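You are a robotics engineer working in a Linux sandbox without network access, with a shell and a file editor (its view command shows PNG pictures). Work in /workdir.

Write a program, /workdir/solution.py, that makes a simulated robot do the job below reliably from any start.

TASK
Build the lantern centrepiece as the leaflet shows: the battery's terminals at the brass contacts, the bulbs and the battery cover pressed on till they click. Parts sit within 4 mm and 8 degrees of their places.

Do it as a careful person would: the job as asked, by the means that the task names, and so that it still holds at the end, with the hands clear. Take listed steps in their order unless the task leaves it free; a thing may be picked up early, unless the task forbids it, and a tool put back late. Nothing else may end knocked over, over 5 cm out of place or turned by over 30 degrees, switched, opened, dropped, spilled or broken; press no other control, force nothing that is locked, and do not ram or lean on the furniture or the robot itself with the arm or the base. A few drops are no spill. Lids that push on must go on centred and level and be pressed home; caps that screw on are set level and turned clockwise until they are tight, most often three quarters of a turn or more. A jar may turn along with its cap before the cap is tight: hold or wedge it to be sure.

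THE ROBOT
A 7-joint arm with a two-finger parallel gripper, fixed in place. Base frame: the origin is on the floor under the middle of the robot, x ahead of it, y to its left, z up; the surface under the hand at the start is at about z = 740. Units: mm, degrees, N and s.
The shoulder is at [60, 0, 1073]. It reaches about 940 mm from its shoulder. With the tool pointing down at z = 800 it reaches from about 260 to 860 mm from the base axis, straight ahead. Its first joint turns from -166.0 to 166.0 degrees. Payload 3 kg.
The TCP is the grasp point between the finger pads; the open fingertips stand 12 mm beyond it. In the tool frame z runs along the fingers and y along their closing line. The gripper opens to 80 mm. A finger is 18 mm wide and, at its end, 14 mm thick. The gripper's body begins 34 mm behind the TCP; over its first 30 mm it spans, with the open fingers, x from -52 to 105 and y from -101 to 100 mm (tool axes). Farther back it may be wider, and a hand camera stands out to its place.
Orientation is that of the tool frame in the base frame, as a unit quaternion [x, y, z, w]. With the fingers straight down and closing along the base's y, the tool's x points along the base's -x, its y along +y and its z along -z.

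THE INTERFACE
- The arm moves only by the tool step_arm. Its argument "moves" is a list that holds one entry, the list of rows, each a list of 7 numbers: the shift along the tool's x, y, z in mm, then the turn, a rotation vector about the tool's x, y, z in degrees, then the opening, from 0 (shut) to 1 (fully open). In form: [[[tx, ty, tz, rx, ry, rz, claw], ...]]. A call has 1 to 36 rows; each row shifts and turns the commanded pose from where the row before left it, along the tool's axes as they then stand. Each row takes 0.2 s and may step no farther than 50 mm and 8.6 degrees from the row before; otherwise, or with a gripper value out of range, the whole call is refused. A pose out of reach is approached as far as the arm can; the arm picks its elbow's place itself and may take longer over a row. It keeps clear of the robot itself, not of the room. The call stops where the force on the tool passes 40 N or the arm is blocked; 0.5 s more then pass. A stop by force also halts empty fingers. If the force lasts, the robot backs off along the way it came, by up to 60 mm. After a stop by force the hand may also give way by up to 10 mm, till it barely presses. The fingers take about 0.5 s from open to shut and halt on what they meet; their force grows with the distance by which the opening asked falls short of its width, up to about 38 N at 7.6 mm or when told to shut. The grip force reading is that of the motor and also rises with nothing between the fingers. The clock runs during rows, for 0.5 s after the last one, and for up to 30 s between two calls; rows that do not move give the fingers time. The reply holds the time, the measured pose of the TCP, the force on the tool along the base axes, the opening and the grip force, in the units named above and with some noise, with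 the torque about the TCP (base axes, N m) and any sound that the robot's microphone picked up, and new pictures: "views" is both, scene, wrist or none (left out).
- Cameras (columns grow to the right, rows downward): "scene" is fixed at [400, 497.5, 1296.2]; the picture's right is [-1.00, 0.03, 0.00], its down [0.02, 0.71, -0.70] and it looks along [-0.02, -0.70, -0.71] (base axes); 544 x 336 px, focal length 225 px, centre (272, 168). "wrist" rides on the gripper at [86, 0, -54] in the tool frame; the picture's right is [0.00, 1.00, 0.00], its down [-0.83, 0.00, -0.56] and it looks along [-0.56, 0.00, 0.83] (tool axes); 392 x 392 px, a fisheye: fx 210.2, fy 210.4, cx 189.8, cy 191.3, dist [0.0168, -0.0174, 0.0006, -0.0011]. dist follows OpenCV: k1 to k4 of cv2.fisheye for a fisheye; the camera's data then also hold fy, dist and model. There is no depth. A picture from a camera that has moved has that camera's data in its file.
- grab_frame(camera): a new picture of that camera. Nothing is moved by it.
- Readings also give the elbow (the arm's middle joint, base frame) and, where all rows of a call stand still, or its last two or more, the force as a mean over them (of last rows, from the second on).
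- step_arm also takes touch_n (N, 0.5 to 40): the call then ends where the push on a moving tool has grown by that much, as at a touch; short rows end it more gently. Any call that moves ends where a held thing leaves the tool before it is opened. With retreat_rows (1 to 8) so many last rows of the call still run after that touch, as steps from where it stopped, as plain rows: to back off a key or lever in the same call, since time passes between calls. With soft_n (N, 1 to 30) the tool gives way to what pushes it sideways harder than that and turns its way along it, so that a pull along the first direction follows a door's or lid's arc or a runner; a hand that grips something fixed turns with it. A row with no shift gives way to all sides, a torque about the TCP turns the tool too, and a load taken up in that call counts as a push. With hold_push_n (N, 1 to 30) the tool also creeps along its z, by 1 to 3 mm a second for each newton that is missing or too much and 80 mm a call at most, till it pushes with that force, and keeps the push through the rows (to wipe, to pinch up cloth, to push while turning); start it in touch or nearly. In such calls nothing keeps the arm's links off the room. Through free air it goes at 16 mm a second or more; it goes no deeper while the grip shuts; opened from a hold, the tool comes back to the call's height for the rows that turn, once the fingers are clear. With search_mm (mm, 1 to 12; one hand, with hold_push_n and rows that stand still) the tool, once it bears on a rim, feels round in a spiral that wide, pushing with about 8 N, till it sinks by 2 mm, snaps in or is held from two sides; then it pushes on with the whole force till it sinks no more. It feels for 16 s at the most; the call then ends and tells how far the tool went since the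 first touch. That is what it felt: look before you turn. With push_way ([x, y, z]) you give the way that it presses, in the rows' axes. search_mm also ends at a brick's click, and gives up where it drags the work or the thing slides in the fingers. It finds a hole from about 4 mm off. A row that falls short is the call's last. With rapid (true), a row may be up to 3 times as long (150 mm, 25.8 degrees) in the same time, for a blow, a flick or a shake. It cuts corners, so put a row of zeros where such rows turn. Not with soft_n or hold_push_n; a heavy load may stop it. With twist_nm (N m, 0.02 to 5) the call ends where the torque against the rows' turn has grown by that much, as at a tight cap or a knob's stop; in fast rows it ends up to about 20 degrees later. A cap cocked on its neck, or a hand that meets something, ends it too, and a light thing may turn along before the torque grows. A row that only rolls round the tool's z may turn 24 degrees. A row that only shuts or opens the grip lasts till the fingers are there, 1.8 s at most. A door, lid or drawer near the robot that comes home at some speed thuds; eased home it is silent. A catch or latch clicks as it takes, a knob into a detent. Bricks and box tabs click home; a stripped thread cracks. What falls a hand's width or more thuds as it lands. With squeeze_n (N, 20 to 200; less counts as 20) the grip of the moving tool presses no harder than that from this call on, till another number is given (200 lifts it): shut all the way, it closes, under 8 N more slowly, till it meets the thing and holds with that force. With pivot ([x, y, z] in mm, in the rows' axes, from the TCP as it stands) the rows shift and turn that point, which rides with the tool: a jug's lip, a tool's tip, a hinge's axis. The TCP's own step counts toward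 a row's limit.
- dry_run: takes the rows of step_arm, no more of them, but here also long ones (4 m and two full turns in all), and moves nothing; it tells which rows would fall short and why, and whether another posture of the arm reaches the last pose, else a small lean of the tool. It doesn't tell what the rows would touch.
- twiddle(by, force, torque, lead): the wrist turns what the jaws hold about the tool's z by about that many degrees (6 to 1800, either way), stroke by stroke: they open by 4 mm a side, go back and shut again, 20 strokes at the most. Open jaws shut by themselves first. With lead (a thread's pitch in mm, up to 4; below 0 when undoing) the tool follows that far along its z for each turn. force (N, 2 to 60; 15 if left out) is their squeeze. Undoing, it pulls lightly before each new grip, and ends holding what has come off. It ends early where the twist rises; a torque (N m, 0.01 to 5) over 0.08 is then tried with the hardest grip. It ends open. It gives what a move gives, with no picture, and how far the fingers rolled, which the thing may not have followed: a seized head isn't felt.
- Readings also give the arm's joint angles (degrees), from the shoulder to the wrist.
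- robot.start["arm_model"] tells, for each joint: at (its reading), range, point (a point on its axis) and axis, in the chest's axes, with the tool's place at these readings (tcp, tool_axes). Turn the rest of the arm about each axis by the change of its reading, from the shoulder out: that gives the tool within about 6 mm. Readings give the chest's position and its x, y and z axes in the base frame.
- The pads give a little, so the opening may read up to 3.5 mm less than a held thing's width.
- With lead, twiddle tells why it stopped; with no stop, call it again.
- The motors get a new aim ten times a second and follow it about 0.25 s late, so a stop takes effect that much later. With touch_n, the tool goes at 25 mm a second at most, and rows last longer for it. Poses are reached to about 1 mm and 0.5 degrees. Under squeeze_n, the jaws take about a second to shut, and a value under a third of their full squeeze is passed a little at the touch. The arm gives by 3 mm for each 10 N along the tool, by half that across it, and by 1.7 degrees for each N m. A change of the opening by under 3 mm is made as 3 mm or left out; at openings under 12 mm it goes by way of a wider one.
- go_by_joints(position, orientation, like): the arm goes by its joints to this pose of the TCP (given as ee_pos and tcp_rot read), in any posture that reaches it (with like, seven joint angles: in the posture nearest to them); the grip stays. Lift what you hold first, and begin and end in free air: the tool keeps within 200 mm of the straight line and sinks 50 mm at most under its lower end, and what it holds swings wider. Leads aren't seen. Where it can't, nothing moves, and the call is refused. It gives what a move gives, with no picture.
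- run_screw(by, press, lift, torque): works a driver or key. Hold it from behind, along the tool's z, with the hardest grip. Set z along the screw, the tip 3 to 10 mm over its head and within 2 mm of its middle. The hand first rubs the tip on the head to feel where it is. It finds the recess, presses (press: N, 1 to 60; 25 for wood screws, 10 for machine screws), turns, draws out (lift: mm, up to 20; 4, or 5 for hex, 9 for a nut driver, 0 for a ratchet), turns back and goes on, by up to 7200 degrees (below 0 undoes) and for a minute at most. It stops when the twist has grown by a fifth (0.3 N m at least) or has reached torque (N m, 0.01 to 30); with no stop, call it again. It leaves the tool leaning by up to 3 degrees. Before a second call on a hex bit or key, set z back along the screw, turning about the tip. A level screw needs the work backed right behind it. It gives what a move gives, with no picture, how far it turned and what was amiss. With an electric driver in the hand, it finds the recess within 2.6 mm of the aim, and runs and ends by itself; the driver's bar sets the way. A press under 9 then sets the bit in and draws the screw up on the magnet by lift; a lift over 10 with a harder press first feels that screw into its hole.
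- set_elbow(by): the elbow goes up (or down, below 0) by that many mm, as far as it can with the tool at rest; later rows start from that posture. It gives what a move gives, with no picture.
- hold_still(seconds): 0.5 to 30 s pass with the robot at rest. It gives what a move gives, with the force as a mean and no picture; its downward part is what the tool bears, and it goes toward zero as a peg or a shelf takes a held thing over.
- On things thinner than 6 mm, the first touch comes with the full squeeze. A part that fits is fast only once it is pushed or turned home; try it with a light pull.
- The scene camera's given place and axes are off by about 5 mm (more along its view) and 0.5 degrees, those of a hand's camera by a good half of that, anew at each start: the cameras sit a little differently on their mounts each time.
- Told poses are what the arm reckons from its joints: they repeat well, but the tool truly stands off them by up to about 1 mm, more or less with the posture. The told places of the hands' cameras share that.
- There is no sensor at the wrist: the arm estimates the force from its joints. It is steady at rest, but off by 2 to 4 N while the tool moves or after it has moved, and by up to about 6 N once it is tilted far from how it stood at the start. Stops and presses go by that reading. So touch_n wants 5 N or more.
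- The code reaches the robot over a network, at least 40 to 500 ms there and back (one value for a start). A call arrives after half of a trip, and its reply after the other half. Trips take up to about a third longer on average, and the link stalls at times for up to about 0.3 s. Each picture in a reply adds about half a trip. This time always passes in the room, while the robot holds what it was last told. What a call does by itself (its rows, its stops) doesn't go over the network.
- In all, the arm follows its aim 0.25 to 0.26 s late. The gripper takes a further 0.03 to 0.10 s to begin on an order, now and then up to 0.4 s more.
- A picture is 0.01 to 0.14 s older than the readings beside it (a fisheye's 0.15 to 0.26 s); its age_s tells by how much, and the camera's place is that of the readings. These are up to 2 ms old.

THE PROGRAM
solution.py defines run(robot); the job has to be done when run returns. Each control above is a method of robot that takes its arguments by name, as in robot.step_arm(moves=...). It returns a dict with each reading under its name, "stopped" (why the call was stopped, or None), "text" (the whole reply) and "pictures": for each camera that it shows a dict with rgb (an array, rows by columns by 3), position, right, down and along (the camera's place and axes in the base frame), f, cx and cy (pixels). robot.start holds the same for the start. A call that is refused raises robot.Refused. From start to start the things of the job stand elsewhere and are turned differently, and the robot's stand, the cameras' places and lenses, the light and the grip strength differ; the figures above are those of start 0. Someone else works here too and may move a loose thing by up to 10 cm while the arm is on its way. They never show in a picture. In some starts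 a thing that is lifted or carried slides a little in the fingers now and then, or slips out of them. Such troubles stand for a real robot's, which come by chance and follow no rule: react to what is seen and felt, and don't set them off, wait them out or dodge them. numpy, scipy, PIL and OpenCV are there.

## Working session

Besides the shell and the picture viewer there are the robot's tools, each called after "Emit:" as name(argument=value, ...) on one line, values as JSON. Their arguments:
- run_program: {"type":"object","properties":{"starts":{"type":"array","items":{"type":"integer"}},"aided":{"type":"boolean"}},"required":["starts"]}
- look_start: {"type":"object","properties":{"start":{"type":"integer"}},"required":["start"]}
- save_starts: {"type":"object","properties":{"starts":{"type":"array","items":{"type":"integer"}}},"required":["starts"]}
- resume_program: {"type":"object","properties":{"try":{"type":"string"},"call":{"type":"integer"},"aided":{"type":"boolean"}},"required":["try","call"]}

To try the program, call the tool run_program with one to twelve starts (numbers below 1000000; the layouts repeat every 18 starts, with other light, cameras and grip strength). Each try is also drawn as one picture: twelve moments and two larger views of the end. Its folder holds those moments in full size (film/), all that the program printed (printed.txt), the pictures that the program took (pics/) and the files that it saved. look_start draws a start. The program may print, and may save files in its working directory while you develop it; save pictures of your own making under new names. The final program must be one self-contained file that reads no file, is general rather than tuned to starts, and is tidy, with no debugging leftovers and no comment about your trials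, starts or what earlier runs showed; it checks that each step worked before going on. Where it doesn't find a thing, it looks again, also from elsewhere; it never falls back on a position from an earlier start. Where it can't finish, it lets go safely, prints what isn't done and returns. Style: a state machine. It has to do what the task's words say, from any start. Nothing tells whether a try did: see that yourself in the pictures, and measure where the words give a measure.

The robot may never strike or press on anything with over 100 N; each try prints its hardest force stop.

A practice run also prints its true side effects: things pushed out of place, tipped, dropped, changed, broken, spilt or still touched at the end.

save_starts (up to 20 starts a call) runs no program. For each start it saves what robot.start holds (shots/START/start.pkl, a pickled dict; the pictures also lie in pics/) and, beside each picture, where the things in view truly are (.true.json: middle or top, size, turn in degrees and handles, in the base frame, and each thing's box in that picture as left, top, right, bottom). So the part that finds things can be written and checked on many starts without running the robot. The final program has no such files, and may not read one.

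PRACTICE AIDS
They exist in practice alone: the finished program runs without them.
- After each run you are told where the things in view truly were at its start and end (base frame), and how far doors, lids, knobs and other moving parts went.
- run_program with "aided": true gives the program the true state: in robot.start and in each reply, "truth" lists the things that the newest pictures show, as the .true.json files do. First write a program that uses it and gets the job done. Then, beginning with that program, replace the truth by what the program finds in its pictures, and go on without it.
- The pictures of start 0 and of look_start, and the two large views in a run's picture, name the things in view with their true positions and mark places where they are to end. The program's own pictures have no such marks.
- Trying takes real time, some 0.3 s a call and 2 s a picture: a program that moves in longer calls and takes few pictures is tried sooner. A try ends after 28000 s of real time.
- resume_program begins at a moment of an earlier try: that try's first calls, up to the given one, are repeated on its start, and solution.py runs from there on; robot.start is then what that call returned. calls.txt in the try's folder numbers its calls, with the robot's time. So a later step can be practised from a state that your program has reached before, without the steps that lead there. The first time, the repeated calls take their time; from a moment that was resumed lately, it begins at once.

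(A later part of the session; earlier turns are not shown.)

```bash
cd /workdir && cat src/a_geom.py src/b_view.py
```

```text
"""Builds the lantern centrepiece: battery, cover, stems, bulbs, lanterns.

The hand camera finds the parts by colour and fits their known shapes to the
edges in its pictures. A state machine then fetches, fits and checks one part
after the other. Poses are 4 x 4 matrices in the base frame (mm, degrees).
"""
from collections import Counter
from dataclasses import dataclass, replace
from enum import Enum, auto
from functools import lru_cache
from itertools import product

import cv2
import numpy as np
from numpy.linalg import inv, norm
from scipy.spatial import ConvexHull, KDTree
from scipy.spatial.transform import Rotation

# ---------------------------------------------------------------- poses

UP = np.array([0.0, 0.0, 1.0])


def shift(x=0.0, y=0.0, z=0.0):
    pose = np.eye(4)
    pose[:3, 3] = x, y, z
    return pose


def turn(x=0.0, y=0.0, z=0.0):
    pose = np.eye(4)
    pose[:3, :3] = cv2.Rodrigues(np.radians([x, y, z], dtype=float))[0]
    return pose


def nudged(pose, step, pivot=None):
    """The pose shifted and turned by six numbers, given in its parent's axes."""
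    pivot = pose[:3, 3] if pivot is None else pivot
    return shift(*(pivot + step[:3])) @ turn(*step[3:6]) @ shift(*-pivot) @ pose


def difference(start, end):
    """The six numbers that nudge one pose into the other."""
    spin = Rotation.from_matrix(end[:3, :3] @ start[:3, :3].T).as_rotvec(degrees=True)
    return np.r_[end[:3, 3] - start[:3, 3], spin]


def slid(old, new):
    """The new pose at the height of the old one."""
    return shift(z=old[2, 3] - new[2, 3]) @ new


def apply(pose, points):
    return np.asarray(points, float) @ pose[:3, :3].T + pose[:3, 3]


def unit(vectors):
    return vectors / np.maximum(norm(vectors, axis=-1, keepdims=True), 1e-9)


def heading(vector):
    return np.degrees(np.arctan2(vector[1], vector[0]))


def angle(a, b):
    return np.degrees(np.arccos(np.clip(unit(a) @ unit(b), -1, 1)))


def hand(yaw, tilt=0.0):
    """Fingers down and the camera looking toward yaw; a positive tilt raises the camera."""
    return turn(z=yaw) @ turn(y=180 + tilt)


# ---------------------------------------------------------------- shapes

class Piece:
    """A convex solid of one colour, with points strung along its edges."""

    def __init__(self, colour, corners, spacing=2.0, creases=False):
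        self.colour, self.corners = colour, np.array(corners, float)
        self.centre = (self.corners.min(0) + self.corners.max(0)) / 2
        self.radius = norm(self.corners - self.centre, axis=1).max()
        hull = ConvexHull(self.corners)
        self.planes = np.unique(hull.equations.round(5), axis=0)
        edges = []
        for face, others in enumerate(hull.neighbors):
            for k, other in enumerate(others):
                planes = hull.equations[[face, other]]
                bend = planes[0, :3] @ planes[1, :3]
                if other < face or bend > 0.9999:
                    continue
                a, b = self.corners[np.delete(hull.simplices[face], k)]
                count = round(norm(b - a) / spacing + 0.25)
                for along in (np.arange(count) + 0.5) / max(count, 1):
                    edges.append((a + (b - a) * along, unit(b - a), planes, creases and bend < 0.5))
        self.points, self.tangents, self.faces, self.crease = map(np.array, zip(*edges))

    def outline(self, eye):
        """Edge points that show from the eye, their tangents, and which are creases."""
        front = (self.faces @ np.r_[eye, 1] > 0).sum(1)
        keep = (front == 1) | (front == 2) & self.crease
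        points, tangents = self.points[keep], self.tangents[keep]
        sense = np.sign((np.cross(tangents, points - eye) * (points - self.centre)).sum(1))
        return points, tangents * sense[:, None], front[keep] == 2

    def hides(self, eye, points, margin=0.02):
        """Which of the points lie in or behind this piece, as seen from the eye."""
        near = self.planes @ np.r_[eye, 1] - margin
        far = points @ self.planes[:, :3].T + self.planes[:, 3] - margin
        with np.errstate(divide="ignore", invalid="ignore"):
            crossing = near / (near - far)
        enters = np.where(near > 0, crossing, 0).max(1)
        leaves = np.where(far > 0, crossing, 1).min(1)
        return ~((near > 0) & (far > 0)).any(1) & (enters <= leaves)


def box(xs, ys, zs):
    return list(product(xs, ys, zs))


def lathe(*profile, at=(0, 0), sides=28):
    """Corners of a round body with this profile of (radius, height)."""
    turns = np.linspace(0, 2 * np.pi, sides, endpoint=False)
    return [(at[0] + r * np.cos(a), at[1] + r * np.sin(a), z) for r, z in profile for a in turns]


def rod(radius, bottom, top, **options):
    return lathe((radius, bottom), (radius, top), **options)


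TABLE = 740.0
FOOT_TOP = 27.8
SOCKET_FLOOR = 7.8
HOLES = [(x, 30.4) for x in (-140, -70, 0, 70, 140)]
POCKET_Y = -22.5
HEAD_TOP = {"short stem": 50.0, "medium stem": 75.0, "long stem": 100.0}
LANTERNS = ("white lantern", "yellow lantern", "red lantern")
PIN = 8.0


def foot_shape():
    face = FOOT_TOP + 0.05, FOOT_TOP + 0.1
    holes = [Piece("hole", rod(6, *face, at=hole, sides=20)) for hole in HOLES]
    pocket = [Piece("hole", box((-x, x), (POCKET_Y - y, POCKET_Y + y), face), 4)
              for x, y in ((25.5, 14), (13, 25))]
    return [Piece("wood", box((-169.7, 169.7), (-57.35, 57.35), (0, FOOT_TOP)), 8)] + holes + pocket


def battery_shape():
    return [Piece("navy", box((-23.3, 20.5), (-12.55, 12.55), (0.3, 16)), creases=True),
            Piece("yellow", box((8.5, 20.8), (-12.8, 12.8), (16.05, 16.1)))]


def cover_shape():
    return [Piece("black", box((-29.8, 29.8), (-28.8, 28.8), (3.5, 6.5)), 3),
            Piece("black", box((-15.5, 15.5), (-6.55, 6.55), (6.5, 20.1)), creases=True)]


def stem_shape(top):
    return [Piece("brass", rod(5.75, 0.3, top - 11.6, sides=20)),
            Piece("brass", rod(13.6, top - 11.6, top - 0.3), creases=True),
            Piece("black", rod(3.8, top - 0.3, top + PIN - 0.5, sides=12))]


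def bulb_shape():
    dome = [(6.05, 16.3)] + [(6.05 * np.cos(a), 23 + 5.6 * np.sin(a)) for a in np.radians([0, 25, 50, 72])]
    return [Piece("white", rod(7.85, 0.3, 16.3, sides=24)), Piece("cream", lathe(*dome, sides=16), 1.5),
            Piece("hole", rod(4.1, 0.2, 0.25, sides=16), 1.5)]


def lantern_shape(colour):
    arc = np.radians(np.linspace(-66, 66, 11))
    globe = lathe(*zip(27.2 * np.cos(arc), 23.5 + 23.15 * np.sin(arc) / np.sin(arc[-1])), sides=24)
    return [Piece(colour, globe, 5)] + [Piece("hole", rod(9, z, z + 0.05, sides=20)) for z in (0.25, 46.7)]


SHAPES = {
    "foot": foot_shape(), "battery": battery_shape(), "cover": cover_shape(), "bulb": bulb_shape(),
    **{kind: stem_shape(top) for kind, top in HEAD_TOP.items()},
    **{kind: lantern_shape(kind.split()[0]) for kind in LANTERNS},
    "holder": [Piece("black", box((-120, 120), (-25, 25), (0, 20)), 8)],
    "leaflet": [Piece("paper", box((-210, 210), (0, 190), (0,)) + box((-210, 210), (153, 190), (265,)), 12)],
}

MOUNT = shift(86.2, 0, -53.4) @ turn(y=-34.22) @ turn(z=90)


@lru_cache(maxsize=None)
def fingertips(gap):
    """The black tips, without the outline of their soft pads."""
    pieces = []
    for side in (-1, 1):
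        y = side * (gap / 2 + np.array([0, 3.2, 8.9]))
        pieces += [Piece("black", box((-9.8, 9.4), y[[0, 2]], (-4.25, 9.6)), 1.2),
                   Piece(None, box((-10, 9.5), y[:2] - [0.1 * side, 0], (-4.4, 9.7)), 10)]
    return pieces


@lru_cache(maxsize=None)
def hand_shape(gap):
    """The hand as its own camera sees it."""
    pieces = [Piece("hand", box((-40, 22), (-400, 400), (-90, -33)), 50)]
    for side in (-1, 1):
        y = side * (gap / 2 + np.array([0, 14, 10, 27]))
        pieces += [Piece("hand", box((-9, 9), y[:2], (-6, 9.6)), 10),
                   Piece("hand", box((-9, 9), y[[2, 1]], (-5,)) + box((-9, 9), y[2:], (-24, -34)), 10)]
    return pieces


def extent(shape):
    corners = np.vstack([piece.corners for piece in shape])
    return corners.min(0), corners.max(0)


MIDDLE = {kind: np.mean(extent(shape), axis=0) for kind, shape in SHAPES.items()}


@dataclass(eq=False)
class Thing:
    kind: str
    pose: np.ndarray

    @property
    def shape(self):
        return SHAPES[self.kind]

    @property
    def centre(self):
        return apply(self.pose, MIDDLE[self.kind])


# ---------------------------------------------------------------- pictures

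class View:
    """One picture of the hand camera, with the poses of the tool and of what it held."""

    def __init__(self, picture, gap, mount, held=None):
        self.image = np.asarray(picture["rgb"], np.float32)
        self.focal = np.array([picture["f"], picture["fy"]])
        self.middle = np.array([picture["cx"], picture["cy"]])
        self.dist = picture["dist"]
        told = shift(*picture["position"])
        axes = np.array([picture["right"], picture["down"], picture["along"]]).T
        told[:3, :3] = Rotation.from_matrix(axes).as_matrix()
        self.tool = told @ inv(MOUNT)
        self.gap, self.mount = gap, mount
        self.held = held and Thing(held.kind, self.tool @ held.pose)

    @property
    def camera(self):
        return self.tool @ self.mount

    def pixels(self, points):
        """Where points, given in the camera's frame, fall in the picture."""
        radial = np.maximum(norm(points[..., :2], axis=-1), 1e-9)
        theta = np.arctan2(radial, points[..., 2])
        bent = theta * np.polyval([*self.dist[::-1], 1], np.minimum(theta, 1.3) ** 2)
        return self.middle + self.focal * points[..., :2] * (bent / radial)[..., None]

    def rays(self, pixels):
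        """The directions, in the camera's frame, that these pixels look along."""
        flat = (np.asarray(pixels, float) - self.middle) / self.focal
        theta = bent = norm(flat, axis=-1, keepdims=True)
        for _ in range(3):
            theta = bent / np.polyval([*self.dist[::-1], 1], theta ** 2)
        return np.concatenate([unit(flat) * np.sin(theta), np.cos(theta)], axis=-1)

    def on_level(self, pixels, z):
        """Where the rays of these pixels meet the level z."""
        eye, rays = self.camera[:3, 3], self.rays(pixels) @ self.camera[:3, :3].T
        return eye + rays * (z - eye[2]) / np.minimum(rays[..., 2:], -0.02)

    def shows(self, points, hand_hides=True):
        """Which points of the camera's frame are in the picture and clear of the hand."""
        pixels = self.pixels(points)
        shown = ((pixels > 4) & (pixels < np.array(self.image.shape[1::-1]) - 5)).all(1)
        shown &= norm(pixels - self.middle, axis=1) < 1.02 * self.focal[0]
        if hand_hides:
            beyond = apply(self.mount, 1000 * unit(points))
            for piece in hand_shape(round(self.gap)):
                shown &= ~piece.hides(self.mount[:3, 3], beyond, 1.0)
        return shown

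    def edge_offsets(self, pixels, normals, contrast, reach):
        """How far along its normal the nearest clear edge lies from each pixel, and its strength."""
        steps = np.arange(-reach - 1.5, reach + 1.51, 0.25)
        sideways = normals[:, ::-1] * [1, -1]
        profile = 0
        for side in (-0.8, 0, 0.8):
            at = ((pixels + side * sideways)[:, None] + normals[:, None] * steps[:, None]).astype(np.float32)
            profile = profile + cv2.remap(self.image, at[..., 0], at[..., 1], cv2.INTER_CUBIC) / 3
        slope, steps = (profile[:, :-6] - profile[:, 6:]) / 1.5, steps[3:-3]
        strength = np.where(contrast.any(1)[:, None], (slope * contrast[:, None]).sum(2), norm(slope, axis=2) / 1.7)
        before, here, after = strength[:, :-2], strength[:, 1:-1], strength[:, 2:]
        peaks = np.where((here >= before) & (here > after), here, 0)
        best = (peaks * np.exp(-(steps[1:-1] / reach) ** 2)).argmax(1)
        before, here, after, peak = (a[np.arange(len(best)), best] for a in (before, here, after, peaks))
        fine = 0.5 * (before - after) / np.minimum(before - 2 * here + after, -1e-6)
        return steps[best + 1] + 0.25 * np.clip(fine, -1, 1), peak


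# Weights of red, green and blue by which a colour stands out; other colours take any edge.
CONTRAST = {"wood": (0.8, 0, -0.8), "hole": (-0.5, -0.4, -0.1), "black": (-0.33, -0.33, -0.33),
            "red": (0.7, -0.4, -0.3), "yellow": (0.4, 0.4, -0.8), "paper": (0.5, 0.3, 0.2)}
# Pixels; far more than one edge point's scatter, since neighbours err alike.
EDGE_NOISE = 1.8


class Sighting:
    """A shape in one view; placing(x) is its pose in the camera's frame for the unknowns x."""

    def __init__(self, view, shape, placing, others=(), hand_hides=True):
        self.view, self.shape, self.placing = view, shape, placing
        self.others, self.hand_hides = others, hand_hides

    def measure(self, x, reach):
        pose = self.placing(x)
        eye = inv(pose)[:3, 3]
        found = []
        for piece in (piece for piece in self.shape if piece.colour):
            points, tangents, crease = piece.outline(eye)
            keep = np.ones(len(points), bool)
            for other in self.shape:
                if other is not piece:
                    keep &= ~other.hides(eye, points)
            contrast = np.outer(~crease, CONTRAST.get(piece.colour, (0, 0, 0)))
            found.append(np.hstack([points, tangents, contrast])[keep])
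        found = np.vstack(found)
        seen = apply(pose, found[:, :3])
        keep = self.view.shows(seen, self.hand_hides)
        keep &= ~hidden(self.view.camera[:3, 3], apply(self.view.camera, seen), self.others)
        self.points, tangents, contrast = np.hsplit(found[keep], 3)
        self.found = self.normals = np.zeros((0, 2))
        self.strength = np.zeros(0)
        if keep.any():
            pixels = self.view.pixels(seen[keep])
            along = unit(self.view.pixels(apply(pose, self.points + 0.1 * tangents)) - pixels)
            self.normals = along[:, ::-1] * [1, -1]
            offsets, self.strength = self.view.edge_offsets(pixels, self.normals, contrast, reach)
            self.found = pixels + self.normals * offsets[:, None]
        self.clear = self.strength > 2.0

    def errors(self, x):
        pixels = self.view.pixels(apply(self.placing(x), self.points))
        return ((pixels - self.found) * self.normals).sum(1)[self.clear]


def support(sightings, x):
    """The share of the shapes' visible edges that the pictures show in their places."""
    agreement = 0.0
    for sighting in sightings:
        sighting.measure(x, 3)
        agreement += np.exp(-sighting.errors(x) ** 2) @ np.minimum(sighting.strength[sighting.clear] / 6, 1)
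    return agreement / max(sum(len(sighting.points) for sighting in sightings), 20)


def hidden(eye, points, things, margin=1.5):
    """Which points are covered by any of the things, as seen from the eye; the foot's holes are open."""
    covered = np.zeros(len(points), bool)
    for thing in things:
        back = inv(thing.pose)
        local_eye, local = apply(back, eye), apply(back, points)
        rays = unit(local - local_eye)
        behind = np.zeros(len(points), bool)
        for piece in thing.shape:
            close = norm(np.cross(rays, piece.centre - local_eye), axis=1) < piece.radius + margin
            if close.any() and piece.colour != "hole":
                behind[close] |= piece.hides(local_eye, local[close], margin)
            elif close.any() and thing.kind == "foot":
                behind[close] &= ~piece.hides(local_eye, local[close], 0)
        covered |= behind
    return covered


def fit(sightings, spread, reaches):
    """The unknowns that lay the shapes on the pictures' edges; `spread` is how far they may be from zero."""
    spread = np.maximum(spread, 1e-4)
    x = np.zeros(len(spread))

    def errors(at):
        return np.concatenate([sighting.errors(at) for sighting in sightings])

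    for reach in reaches:
        for sighting in sightings:
            sighting.measure(x, reach)
        error = errors(x)
        slopes = np.stack([errors(x + step) - error for step in 0.01 * np.eye(len(x))], 1) / 0.01
        step = np.zeros(len(x))
        for scale in reach * np.array([0.8, 0.5, 0.3, 0.25, 0.25]):
            weighted = slopes.T / (1 + ((error + slopes @ step) / scale) ** 2) / EDGE_NOISE ** 2
            step = -np.linalg.solve(weighted @ slopes + np.diag(spread ** -2), weighted @ error + x / spread ** 2)
        x = x + step
    return x


def locate(thing, views, spread, others=(), reaches=(4, 2.5, 1.5), pivot=None, riders=()):
    """The thing's pose refined in these views, and its support in each. Riders move along with it."""
    pivot = thing.centre if pivot is None else pivot
    group = [thing, *riders]

    def sighting(view, member):
        back = inv(view.camera)
        covers = [other for other in {*others, *group, view.held} if other and other is not member]
        return Sighting(view, member.shape, lambda x: back @ nudged(member.pose, x, pivot), covers)

    rows = [[sighting(view, member) for member in group] for view in views]
    x = fit(sum(rows, []), spread, reaches)
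    return nudged(thing.pose, x, pivot), np.array([support(row, x) for row in rows])


def edges_in_sight(thing, view, others):
    sighting = Sighting(view, thing.shape, lambda x: inv(view.camera) @ thing.pose, others)
    sighting.measure(None, 1)
    return len(sighting.points)


def locate_in_hand(held, view, spread, reaches=(3, 2, 1.5)):
    """Like locate, for one view of a thing whose pose is given in the tool's frame."""
    back = inv(view.mount)
    sightings = [Sighting(view, held.shape, lambda x: back @ nudged(held.pose, x, np.zeros(3)))]
    x = fit(sightings, spread, reaches)
    return nudged(held.pose, x, np.zeros(3)), support(sightings, x)


def search_in_hand(held, view):
    """The pose that fits best if the thing has slid or pivoted between the pads, and its support."""
    def fits(base, shifts, turns, reaches):
        for x, z, pivoted in product(shifts, shifts, turns):
            guess = Thing(held.kind, shift(x, 0, z) @ turn(y=pivoted) @ base)
            yield locate_in_hand(guess, view, (3, 0.3, 3, 0.4, 8, 0.4), reaches)

    def nearest_good(found):
        pose, share = found
        moved = pose @ inv(held.pose)
        return share - norm(moved[:3, 3]) / 100 - angle(moved[:3, 2], UP) / 250

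    rough, _ = max(fits(held.pose, (-9, -4.5, 0, 4.5, 9), range(-27, 28, 9), (5, 2.5)), key=nearest_good)
    return max(fits(rough, (0,), (-3, 0, 3), (4, 2.5, 1.5)), key=nearest_good)


def calibrate(foot, views):
    """The camera's true mount and the foot's pose, from the fingertips and the foot seen from all sides."""
    def of_foot(view):
        return Sighting(view, foot.shape, lambda x: inv(view.tool @ nudged(MOUNT, x)) @ nudged(foot.pose, x[6:]))

    feet = [of_foot(view) for view in views]
    tips = [Sighting(view, fingertips(round(view.gap)), lambda x: inv(nudged(MOUNT, x)), hand_hides=False)
            for view in views]
    x = fit(feet + tips, (8, 8, 8, 0.8, 0.8, 0.8, 12, 12, 5, 0, 0, 8), (12, 8, 5, 3, 2, 1.5, 1.5))
    return nudged(MOUNT, x), nudged(foot.pose, x[6:]), support(feet, x)
```

```bash
cd /workdir && cat src/c_find.py src/d_arm.py
```

```text
# ---------------------------------------------------------------- finding things

ON_TABLE = (12, 12, 1, 0, 0, 30)
TRUSTED = 0.31
# The kinds that a patch of these colours may be.
FAMILIES = [
    (("red",), ("red lantern",)),
    (("yellow",), ("yellow lantern",)),
    (("brass",), tuple(HEAD_TOP)),
    (("navy", "yellow"), ("battery",)),
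    (("white",), ("white lantern",)),
    (("white", "cream"), ("bulb",)),
    (("black",), ("cover", "holder")),
    (("wood",), ("foot",)),
]


def lying(kind, lean):
    """The pose of a thing tipped over by this angle, with its lowest point on z = 0."""
    pose = turn(y=lean) @ shift(*-MIDDLE[kind])
    return shift(z=-min(apply(pose, piece.corners)[:, 2].min() for piece in SHAPES[kind])) @ pose


@lru_cache(maxsize=None)
def resting_poses(kind):
    """The ways in which a kind may rest with its middle over the origin: (pose, does its turn show)."""
    upright = shift(*-MIDDLE[kind][:2])
    if kind in HEAD_TOP:
        return [(upright, False), (lying(kind, 90 - np.degrees(np.arctan(8 / (HEAD_TOP[kind] - 12)))), True)]
    if kind == "bulb" or kind in LANTERNS:
        return [(upright, False), (lying(kind, 93 if kind == "bulb" else 90), True)]
    return [(upright, True)]


def table_colour(views):
    """The colour of the bare table: the commonest grey among the lighter pixels that look down."""
    samples = []
    for view in views:
        grid = np.array(list(product(range(60, 330, 6), range(40, 230, 6))))
        samples.append(view.image[grid[:, 1], grid[:, 0]])
    samples = np.vstack(samples)
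    grey = samples[np.ptp(samples, axis=1) < 0.22 * samples.mean(1)]
    light = grey[grey.mean(1) > 0.65 * np.percentile(grey.mean(1), 85)]
    return np.median(light, axis=0)


def filled(mask):
    outlines, _ = cv2.findContours(mask.astype(np.uint8), cv2.RETR_EXTERNAL, cv2.CHAIN_APPROX_SIMPLE)
    return cv2.drawContours(np.zeros(mask.shape, np.uint8), outlines, -1, 1, cv2.FILLED) > 0


def grown(mask, pixels):
    return cv2.dilate(mask.astype(np.uint8), np.ones((2 * pixels + 1,) * 2, np.uint8)) > 0


class Overview:
    """A picture from well above the table, sorted into colours."""

    def __init__(self, view, white, table):
        self.view, self.table = view, table
        self.back, self.eye = inv(view.camera), view.camera[:3, 3]
        self.size = view.image.shape[:2]
        pixels = np.mgrid[:self.size[0], :self.size[1]][::-1].transpose(1, 2, 0)
        rays = view.rays(pixels[::2, ::2])
        shown = view.shows(1000 * rays.reshape(-1, 3)).reshape(rays.shape[:2])
        shown &= rays @ view.camera[2, :3] < -0.45
        self.shown = ~grown(cv2.resize((~shown).astype(np.uint8), self.size[::-1]), 2)
        if view.held:
            self.shown &= ~grown(self.paint(view.held), 6)
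        self.colours = self.sort_colours(cv2.GaussianBlur(view.image, (0, 0), 0.7) / white)

    def sort_colours(self, image):
        r, g, b = (image + 0.05).transpose(2, 0, 1)
        warm, red, light = (r - b) / (r + b), (r - g) / (r + g), image.mean(2)
        plain = self.shown & (abs(warm) < 0.035)
        dither = np.where(np.indices(self.size).sum(0) % 2, 255, 0)
        levels = np.where(plain, np.clip(150 * light, 1, 254), dither).astype(np.uint8)

        def against_table(span):
            window = 2 * int(span * self.view.focal[0] / (self.eye[2] - self.table) / 2) + 1
            return 150 * light / np.clip(cv2.medianBlur(levels, min(window, 151)), 40, 200)

        near, wide = against_table(55), against_table(130)
        clipped = self.view.image[..., 0] > 248
        return {
            "red": (red > 0.28) & (warm > 0.3),
            "wood": (warm > 0.1) & ((red > 0.3 * warm) | clipped) & (red < 0.33),
            "yellow": (warm > 0.2) & (red < 0.3 * warm + 0.01) & (wide > 0.45),
            "brass": ((warm > 0.16) | clipped & (warm > 0.04)) & (red < 0.4 * warm + 0.02),
            "cream": (warm > 0.045) & (warm < 0.22) & (near > 0.85) & (wide > 0.7),
            "white": (abs(warm) < 0.1) & (wide > 0.8) & ((near > 1.1) | (wide > 1.2) | (warm > 0.025) & (near > 0.9)),
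            "navy": filled(~grown(~grown((warm < -0.035) & (wide < 0.95), 2), 2)),
            "black": (wide < 0.62) & (warm > -0.08) & (warm < 0.17),
            "hole": wide < 0.8,
            "light": light > 0.75,
            "table": plain & (light > 0.45) & (near > 0.8) & (near < 1.15),
            "paper": (light > 1.17) | (warm > 0.03) & (light > 0.85),
        }

    def paint(self, thing):
        """For each pixel, the number (from 1) of the thing's piece that it would show."""
        canvas = np.zeros(self.size, np.uint8)
        pose = self.back @ thing.pose
        eye = inv(pose)[:3, 3]
        for number, piece in enumerate(thing.shape, 1):
            if piece.colour == "hole" and thing.shape[0].hides(eye, piece.centre[None])[0]:
                continue
            points = apply(pose, piece.points if piece.radius > 60 else piece.corners)
            points = points[points[:, 2] > 0]
            if len(points):
                outline = cv2.convexHull((8 * self.view.pixels(points)).round().astype(np.int32))
                cv2.fillConvexPoly(canvas, outline, number, shift=3)
        return canvas

    def shows_table_at(self, spot):
        column, row = self.view.pixels(apply(self.back, [*spot[:2], self.table])).round().astype(int)
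        near = np.s_[max(row - 15, 0):max(row + 15, 0), max(column - 15, 0):max(column + 15, 0)]
        return (self.shown[near] & self.colours["light"][near]).sum() > 400

    def open_to_view(self, things):
        covered = np.zeros(self.size, bool)
        for thing in things:
            covered |= self.paint(thing) > 0
        return self.shown & ~grown(covered, 1)

    def sees(self, thing, others=()):
        """Whether nearly all of the thing is in the picture, near enough and not covered."""
        corners = apply(thing.pose, np.vstack([piece.corners[::3 if len(piece.corners) > 8 else 1]
                                               for piece in thing.shape]))
        columns, rows = self.view.pixels(apply(self.back, corners)).round().astype(int).T
        inside = self.shown[np.clip(rows, 0, self.size[0] - 1), np.clip(columns, 0, self.size[1] - 1)]
        if inside.mean() < 0.85 or norm(thing.centre - self.eye) > 520:
            return False
        return (inside & ~hidden(self.eye, corners + 2 * UP, others, 0)).mean() > 0.8

    def likeness(self, thing, free):
        """How well the colours inside the thing's outline are its own, and those around it are not."""
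        canvas = self.paint(thing)
        inside = np.flatnonzero((canvas > 0) & free)
        around = np.flatnonzero(grown(canvas, 3) & ~grown(canvas, 1) & free)
        if not len(inside) or not len(around):
            return 0.0
        own = [self.colours[piece.colour] for piece in thing.shape]
        right = sum(mask.flat[inside[canvas.flat[inside] == number]].sum() for number, mask in enumerate(own, 1))
        return right / len(inside) * (1 - own[0].flat[around].mean())

    def laid_over(self, thing, free, patch):
        """The thing shifted on the table till its middle in the picture is that of the patch."""
        for _ in range(2):
            where = np.flatnonzero(self.paint(thing))
            where = where[free.flat[where]]
            if len(where):
                middles = [np.mean(np.unravel_index(p, self.size), axis=1)[::-1] for p in (where, patch)]
                spots = self.view.on_level(middles, thing.centre[2])
                thing.pose = shift(*(spots[1] - spots[0])) @ thing.pose
        return thing

    def explanations(self, patch, kinds, free):
        """Things that would look like this patch of pixels."""
        pixels = np.transpose(np.unravel_index(patch, self.size))[:, ::-1]
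        for kind in kinds:
            for pose, turn_shows in resting_poses(kind):
                spot = self.view.on_level(pixels.mean(0), self.table + apply(pose, MIDDLE[kind])[2])
                place = shift(spot[0], spot[1], self.table)
                if not 0.45 < len(patch) / max(np.count_nonzero(self.paint(Thing(kind, place @ pose))), 1) < 1.9:
                    continue
                yaws = [0]
                if turn_shows:
                    outline = self.view.on_level(pixels, spot[2])[:, :2].astype(np.float32)
                    yaws = cv2.minAreaRect(outline)[2] + np.arange(0, 360, 90 if kind in ("foot", "holder") else 30)
                guesses = [self.laid_over(Thing(kind, place @ turn(z=yaw) @ pose), free, patch) for yaw in yaws]
                rough = [self.likeness(guess, free) for guess in guesses]
                for k in np.argsort(rough)[::-1][:4 if kind == "cover" else 2]:
                    if rough[k] > max(0.25, max(rough) - 0.1):
                        yield guesses[k]

    def leaflet_guesses(self):
        """Leaflets that stand on a long straight border of a big pale patch, facing the robot."""
        mask = ~grown(~grown(self.colours["paper"] & self.shown, 2), 4)
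        outlines, _ = cv2.findContours(grown(mask, 2).astype(np.uint8), cv2.RETR_EXTERNAL, cv2.CHAIN_APPROX_NONE)
        for outline in outlines:
            if cv2.contourArea(outline) > 2500:
                spots = self.view.on_level(outline[:, 0], self.table)[:, :2].astype(np.float32)
                corners = cv2.approxPolyDP(cv2.convexHull(spots, clockwise=True), 8, True)[:, 0]
                for left, right in zip(np.roll(corners, -1, axis=0), corners):
                    yaw = heading(right - left)
                    if 130 < norm(right - left) < 460 and angle(turn(z=yaw)[:2, 1], left + right) < 55:
                        for end, side in ((left, 1), (right, -1)):
                            yield Thing("leaflet", shift(*end, self.table) @ turn(z=yaw) @ shift(x=210 * side))

    def guesses(self, known, wanted):
        """Things of the wanted kinds that may explain what the known ones leave over in this picture."""
        free = self.open_to_view(known)
        for colours, kinds in FAMILIES:
            mask = np.any([self.colours[colour] for colour in colours], axis=0) & free
            mask = filled(~grown(~grown(mask, 1), 1)) & free
            _, labels, stats, _ = cv2.connectedComponentsWithStats(mask.astype(np.uint8))
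            for label in 1 + np.flatnonzero(stats[1:, cv2.CC_STAT_AREA] > 25):
                patch = labels == label
                rim = grown(patch, 5) & ~grown(patch, 2) & free
                if rim.any() and self.colours["table"][rim].mean() > 0.4:
                    yield from self.explanations(np.flatnonzero(patch), [k for k in kinds if k in wanted], free)


def alike(a, b, distance=5):
    """Whether two guesses are the same thing in the same pose."""
    axis = 0 if a.kind in ("foot", "holder", "battery", "cover") else 2
    askew = angle(a.pose[:3, axis], b.pose[:3, axis])
    if a.kind in ("holder", "cover") + LANTERNS:
        askew = min(askew, 180 - askew)
    return a.kind == b.kind and norm(a.centre - b.centre) < distance and askew < 20


def overlap(a, b):
    """Whether two things would stand inside each other."""
    def reaches_into(one, other):
        points = apply(inv(other.pose) @ one.pose, [piece.centre for piece in one.shape])
        return any(((points @ piece.planes[:, :3].T + piece.planes[:, 3]).max(1) < 3).any() for piece in other.shape)
    return reaches_into(a, b) or reaches_into(b, a)


def trust(thing, overviews, others):
    """Refines the thing's pose in the pictures that show it, and tells how well two or more bear it out."""
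    overviews = [overview for overview in overviews if overview.sees(thing, others)]
    overviews = sorted(overviews, key=lambda overview: norm(overview.eye - thing.centre))[:4]
    if len(overviews) < 2 or np.median([o.likeness(thing, o.shown) for o in overviews]) < 0.12:
        return 0.0
    pose, shares = locate(thing, [o.view for o in overviews], ON_TABLE, others)
    scores = shares * [o.likeness(Thing(thing.kind, pose), o.shown) for o in overviews]
    thing.pose = slid(thing.pose, pose)
    return np.sort(scores)[-3:].prod() ** (1 / min(len(scores), 3))


def find_things(overviews, known, wanted):
    """As many of the wanted things (a count for each kind) as the pictures show, the surest first."""
    found, wanted = [], Counter(wanted)
    for _ in range(2):
        guesses = []
        for overview in overviews:
            for guess in overview.guesses(known + found, +wanted):
                if not any(alike(guess, other, 3) for other in guesses):
                    guesses.append(guess)
        scores = [trust(guess, overviews, known + found) for guess in guesses]
        for k in np.argsort(scores)[::-1]:
            guess = guesses[k]
            if scores[k] > TRUSTED and wanted[guess.kind] > 0 and not any(overlap(guess, t) for t in known + found):
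                found.append(guess)
                wanted[guess.kind] -= 1
        if not +wanted:
            break
    return found


def find_leaflet(overviews):
    """The leaflet whose sheet is pale, with bare table around it, in all the pictures; or None."""
    def score(leaflet):
        inside = around = 0
        for overview in overviews:
            sheet = overview.paint(leaflet) > 0
            pale = overview.colours["paper"]
            inside += (2 * pale[sheet & overview.shown] - 1.0).sum()
            around += pale[grown(sheet, 10) & ~grown(sheet, 2) & overview.shown].sum()
        return inside - 2 * around

    guesses = [guess for overview in overviews for guess in overview.leaflet_guesses()]
    leaflet = max(guesses, key=score, default=None)
    if leaflet is None or score(leaflet) < 2000:
        return None
    views = [overview.view for overview in overviews if overview.paint(leaflet).any()]
    leaflet.pose, _ = locate(leaflet, views, (35, 35, 1, 0, 0, 10), reaches=(10, 6, 4, 2))
    return leaflet


# ---------------------------------------------------------------- the arm

class Trouble(Exception):
    """A move did not go as planned."""


class Kinematics:
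    """The arm's joints and the tool's pose, for many poses at once."""

    def __init__(self, start):
        model = start["arm_model"]
        chest = shift(*start["chest position"])
        chest[:3, :3] = np.transpose(start["chest axes"])
        self.rest = np.array(model["at"])
        self.low, self.high = np.transpose(model["range"])
        self.points = apply(chest, model["point"])
        self.axes = unit(np.array(model["axis"]) @ chest[:3, :3].T)
        tool = shift(*model["tcp"])
        tool[:3, :3] = Rotation.from_matrix(np.transpose(model["tool_axes"])).as_matrix()
        self.tool = chest @ tool
        self.shoulder = self.points[0]

    def forward(self, joints):
        """The tool's poses, and a point on each joint's axis and that axis."""
        chain, points, axes = np.tile(np.eye(4), (len(joints), 1, 1)), [], []
        for point, axis, change in zip(self.points, self.axes, np.radians(joints - self.rest).T):
            points.append(chain[:, :3, :3] @ point + chain[:, :3, 3])
            axes.append(chain[:, :3, :3] @ axis)
            cross = np.cross(np.eye(3), axis)
            change = change[:, None, None]
            chain[:, :3, :3] = chain[:, :3, :3] @ (
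                np.eye(3) + np.sin(change) * cross + (1 - np.cos(change)) * (cross @ cross))
            chain[:, :3, 3] = points[-1] - chain[:, :3, :3] @ point
        return chain @ self.tool, np.stack(points, 1), np.stack(axes, 1)

    def inverse(self, tools, like=None):
        """Joints for these poses with the elbow up, and which of the poses they reach with room to spare."""
        if like is None:
            bearing = heading((tools[:, :3, 3] - self.shoulder).T)
            joints = np.tile([0, 25, 0, 115, 0, 40, 0.0], (len(tools), 1))
            joints[:, 0] = bearing
            joints[:, 6] = (bearing + 90 - heading(tools[:, :3, 1].T) + 225) % 360 - 225
        else:
            joints = np.broadcast_to(like, (len(tools), 7)).astype(float)
        for round_ in range(40):
            reached, points, axes = self.forward(joints)
            spin = Rotation.from_matrix(tools[:, :3, :3] @ reached[:, :3, :3].transpose(0, 2, 1)).as_rotvec()
            error = np.hstack([(tools - reached)[:, :3, 3] / 300, spin])[..., None]
            slopes = np.dstack([np.cross(axes, reached[:, None, :3, 3] - points) / 300, axes])
            ease = 0.5 * (np.maximum(self.low + 20 - joints, 0) - np.maximum(joints - self.high + 20, 0))
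            ease[:, 2] -= 0.15 * joints[:, 2]
            ease = np.radians(ease)[..., None] * (round_ < 30)
            across = slopes.transpose(0, 2, 1)
            step = (ease + slopes @ np.linalg.solve(across @ slopes + 1e-3 * np.eye(6), error - across @ ease))[..., 0]
            step *= 0.3 / np.maximum(abs(step).max(1, keepdims=True), 0.3)
            joints = np.clip(joints + np.degrees(step), self.low + 6, self.high - 6)
        return joints, (norm(error[..., 0], axis=1) < 0.002) & (joints[:, 3] > 33)

    def around_shoulder(self, bearing, radius, z):
        return shift(*self.shoulder[:2], z) @ turn(z=bearing) @ shift(radius)

    def polar(self, point):
        offset = (point[:2] - self.shoulder[:2])
        return heading(offset), norm(offset)


class Arm:
    """The robot's controls in terms of poses."""

    def __init__(self, robot):
        self.robot = robot
        self.opening, self.clicks = 1.0, 0
        self.read(robot.start)

    def read(self, reply):
        self.pose = shift(*reply["ee_pos"])
        self.pose[:3, :3] = Rotation.from_quat(reply["tcp_rot"]).as_matrix()
        self.joints, self.gap = np.array(reply["joint angles"]), reply["finger_gap"]
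        self.force = np.array(reply["wrist_force"])
        self.stopped = reply.get("stopped")
        sounds = [line for line in reply.get("text", "").splitlines() if line.startswith("heard")]
        self.clicks += any("snap" in line or "click" in line for line in sounds)

    def step(self, rows, **options):
        rows = [[float(value) for value in row] + [self.opening] for row in rows]
        for first in range(0, len(rows), 36):
            self.read(self.robot.step_arm(moves=[rows[first:first + 36]], views="none", **options))
            if self.stopped:
                break

    def slide(self, goal, pace=25, **options):
        """Moves the tool straight to the goal, by `pace` mm a row; tells whether nothing stopped it."""
        way = goal[:3, 3] - self.pose[:3, 3]
        spin = difference(np.eye(4), inv(self.pose) @ goal)[3:]
        count = max(1, int(np.ceil(max(norm(way) / pace, norm(spin) / 6))))
        self.step([[*(way @ (self.pose @ turn(*spin * k / count))[:3, :3] / count), *spin / count]
                   for k in range(count)], **options)
        return not self.stopped

    def sink(self, by):
        """Lowers the commanded pose, however far the tool has given way from it."""
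        self.step([[*-by / 2 * self.pose[2, :3], 0, 0, 0]] * 2)

    def swing(self, goal, joints):
        """Goes to the goal by the joints, into this posture; tells whether the robot took the order."""
        try:
            self.read(self.robot.go_by_joints(position=goal[:3, 3].tolist(), like=joints.tolist(),
                                              orientation=Rotation.from_matrix(goal[:3, :3]).as_quat().tolist()))
        except self.robot.Refused:
            return False
        return True

    def jaws(self, gap, **options):
        self.opening = float(np.clip(gap / 80, 0, 1))
        self.step(np.zeros((2, 6)), **options)

    def picture(self):
        self.read(self.robot.hold_still(seconds=0.5))
        return self.robot.grab_frame(camera="wrist")["pictures"]["wrist"]
```

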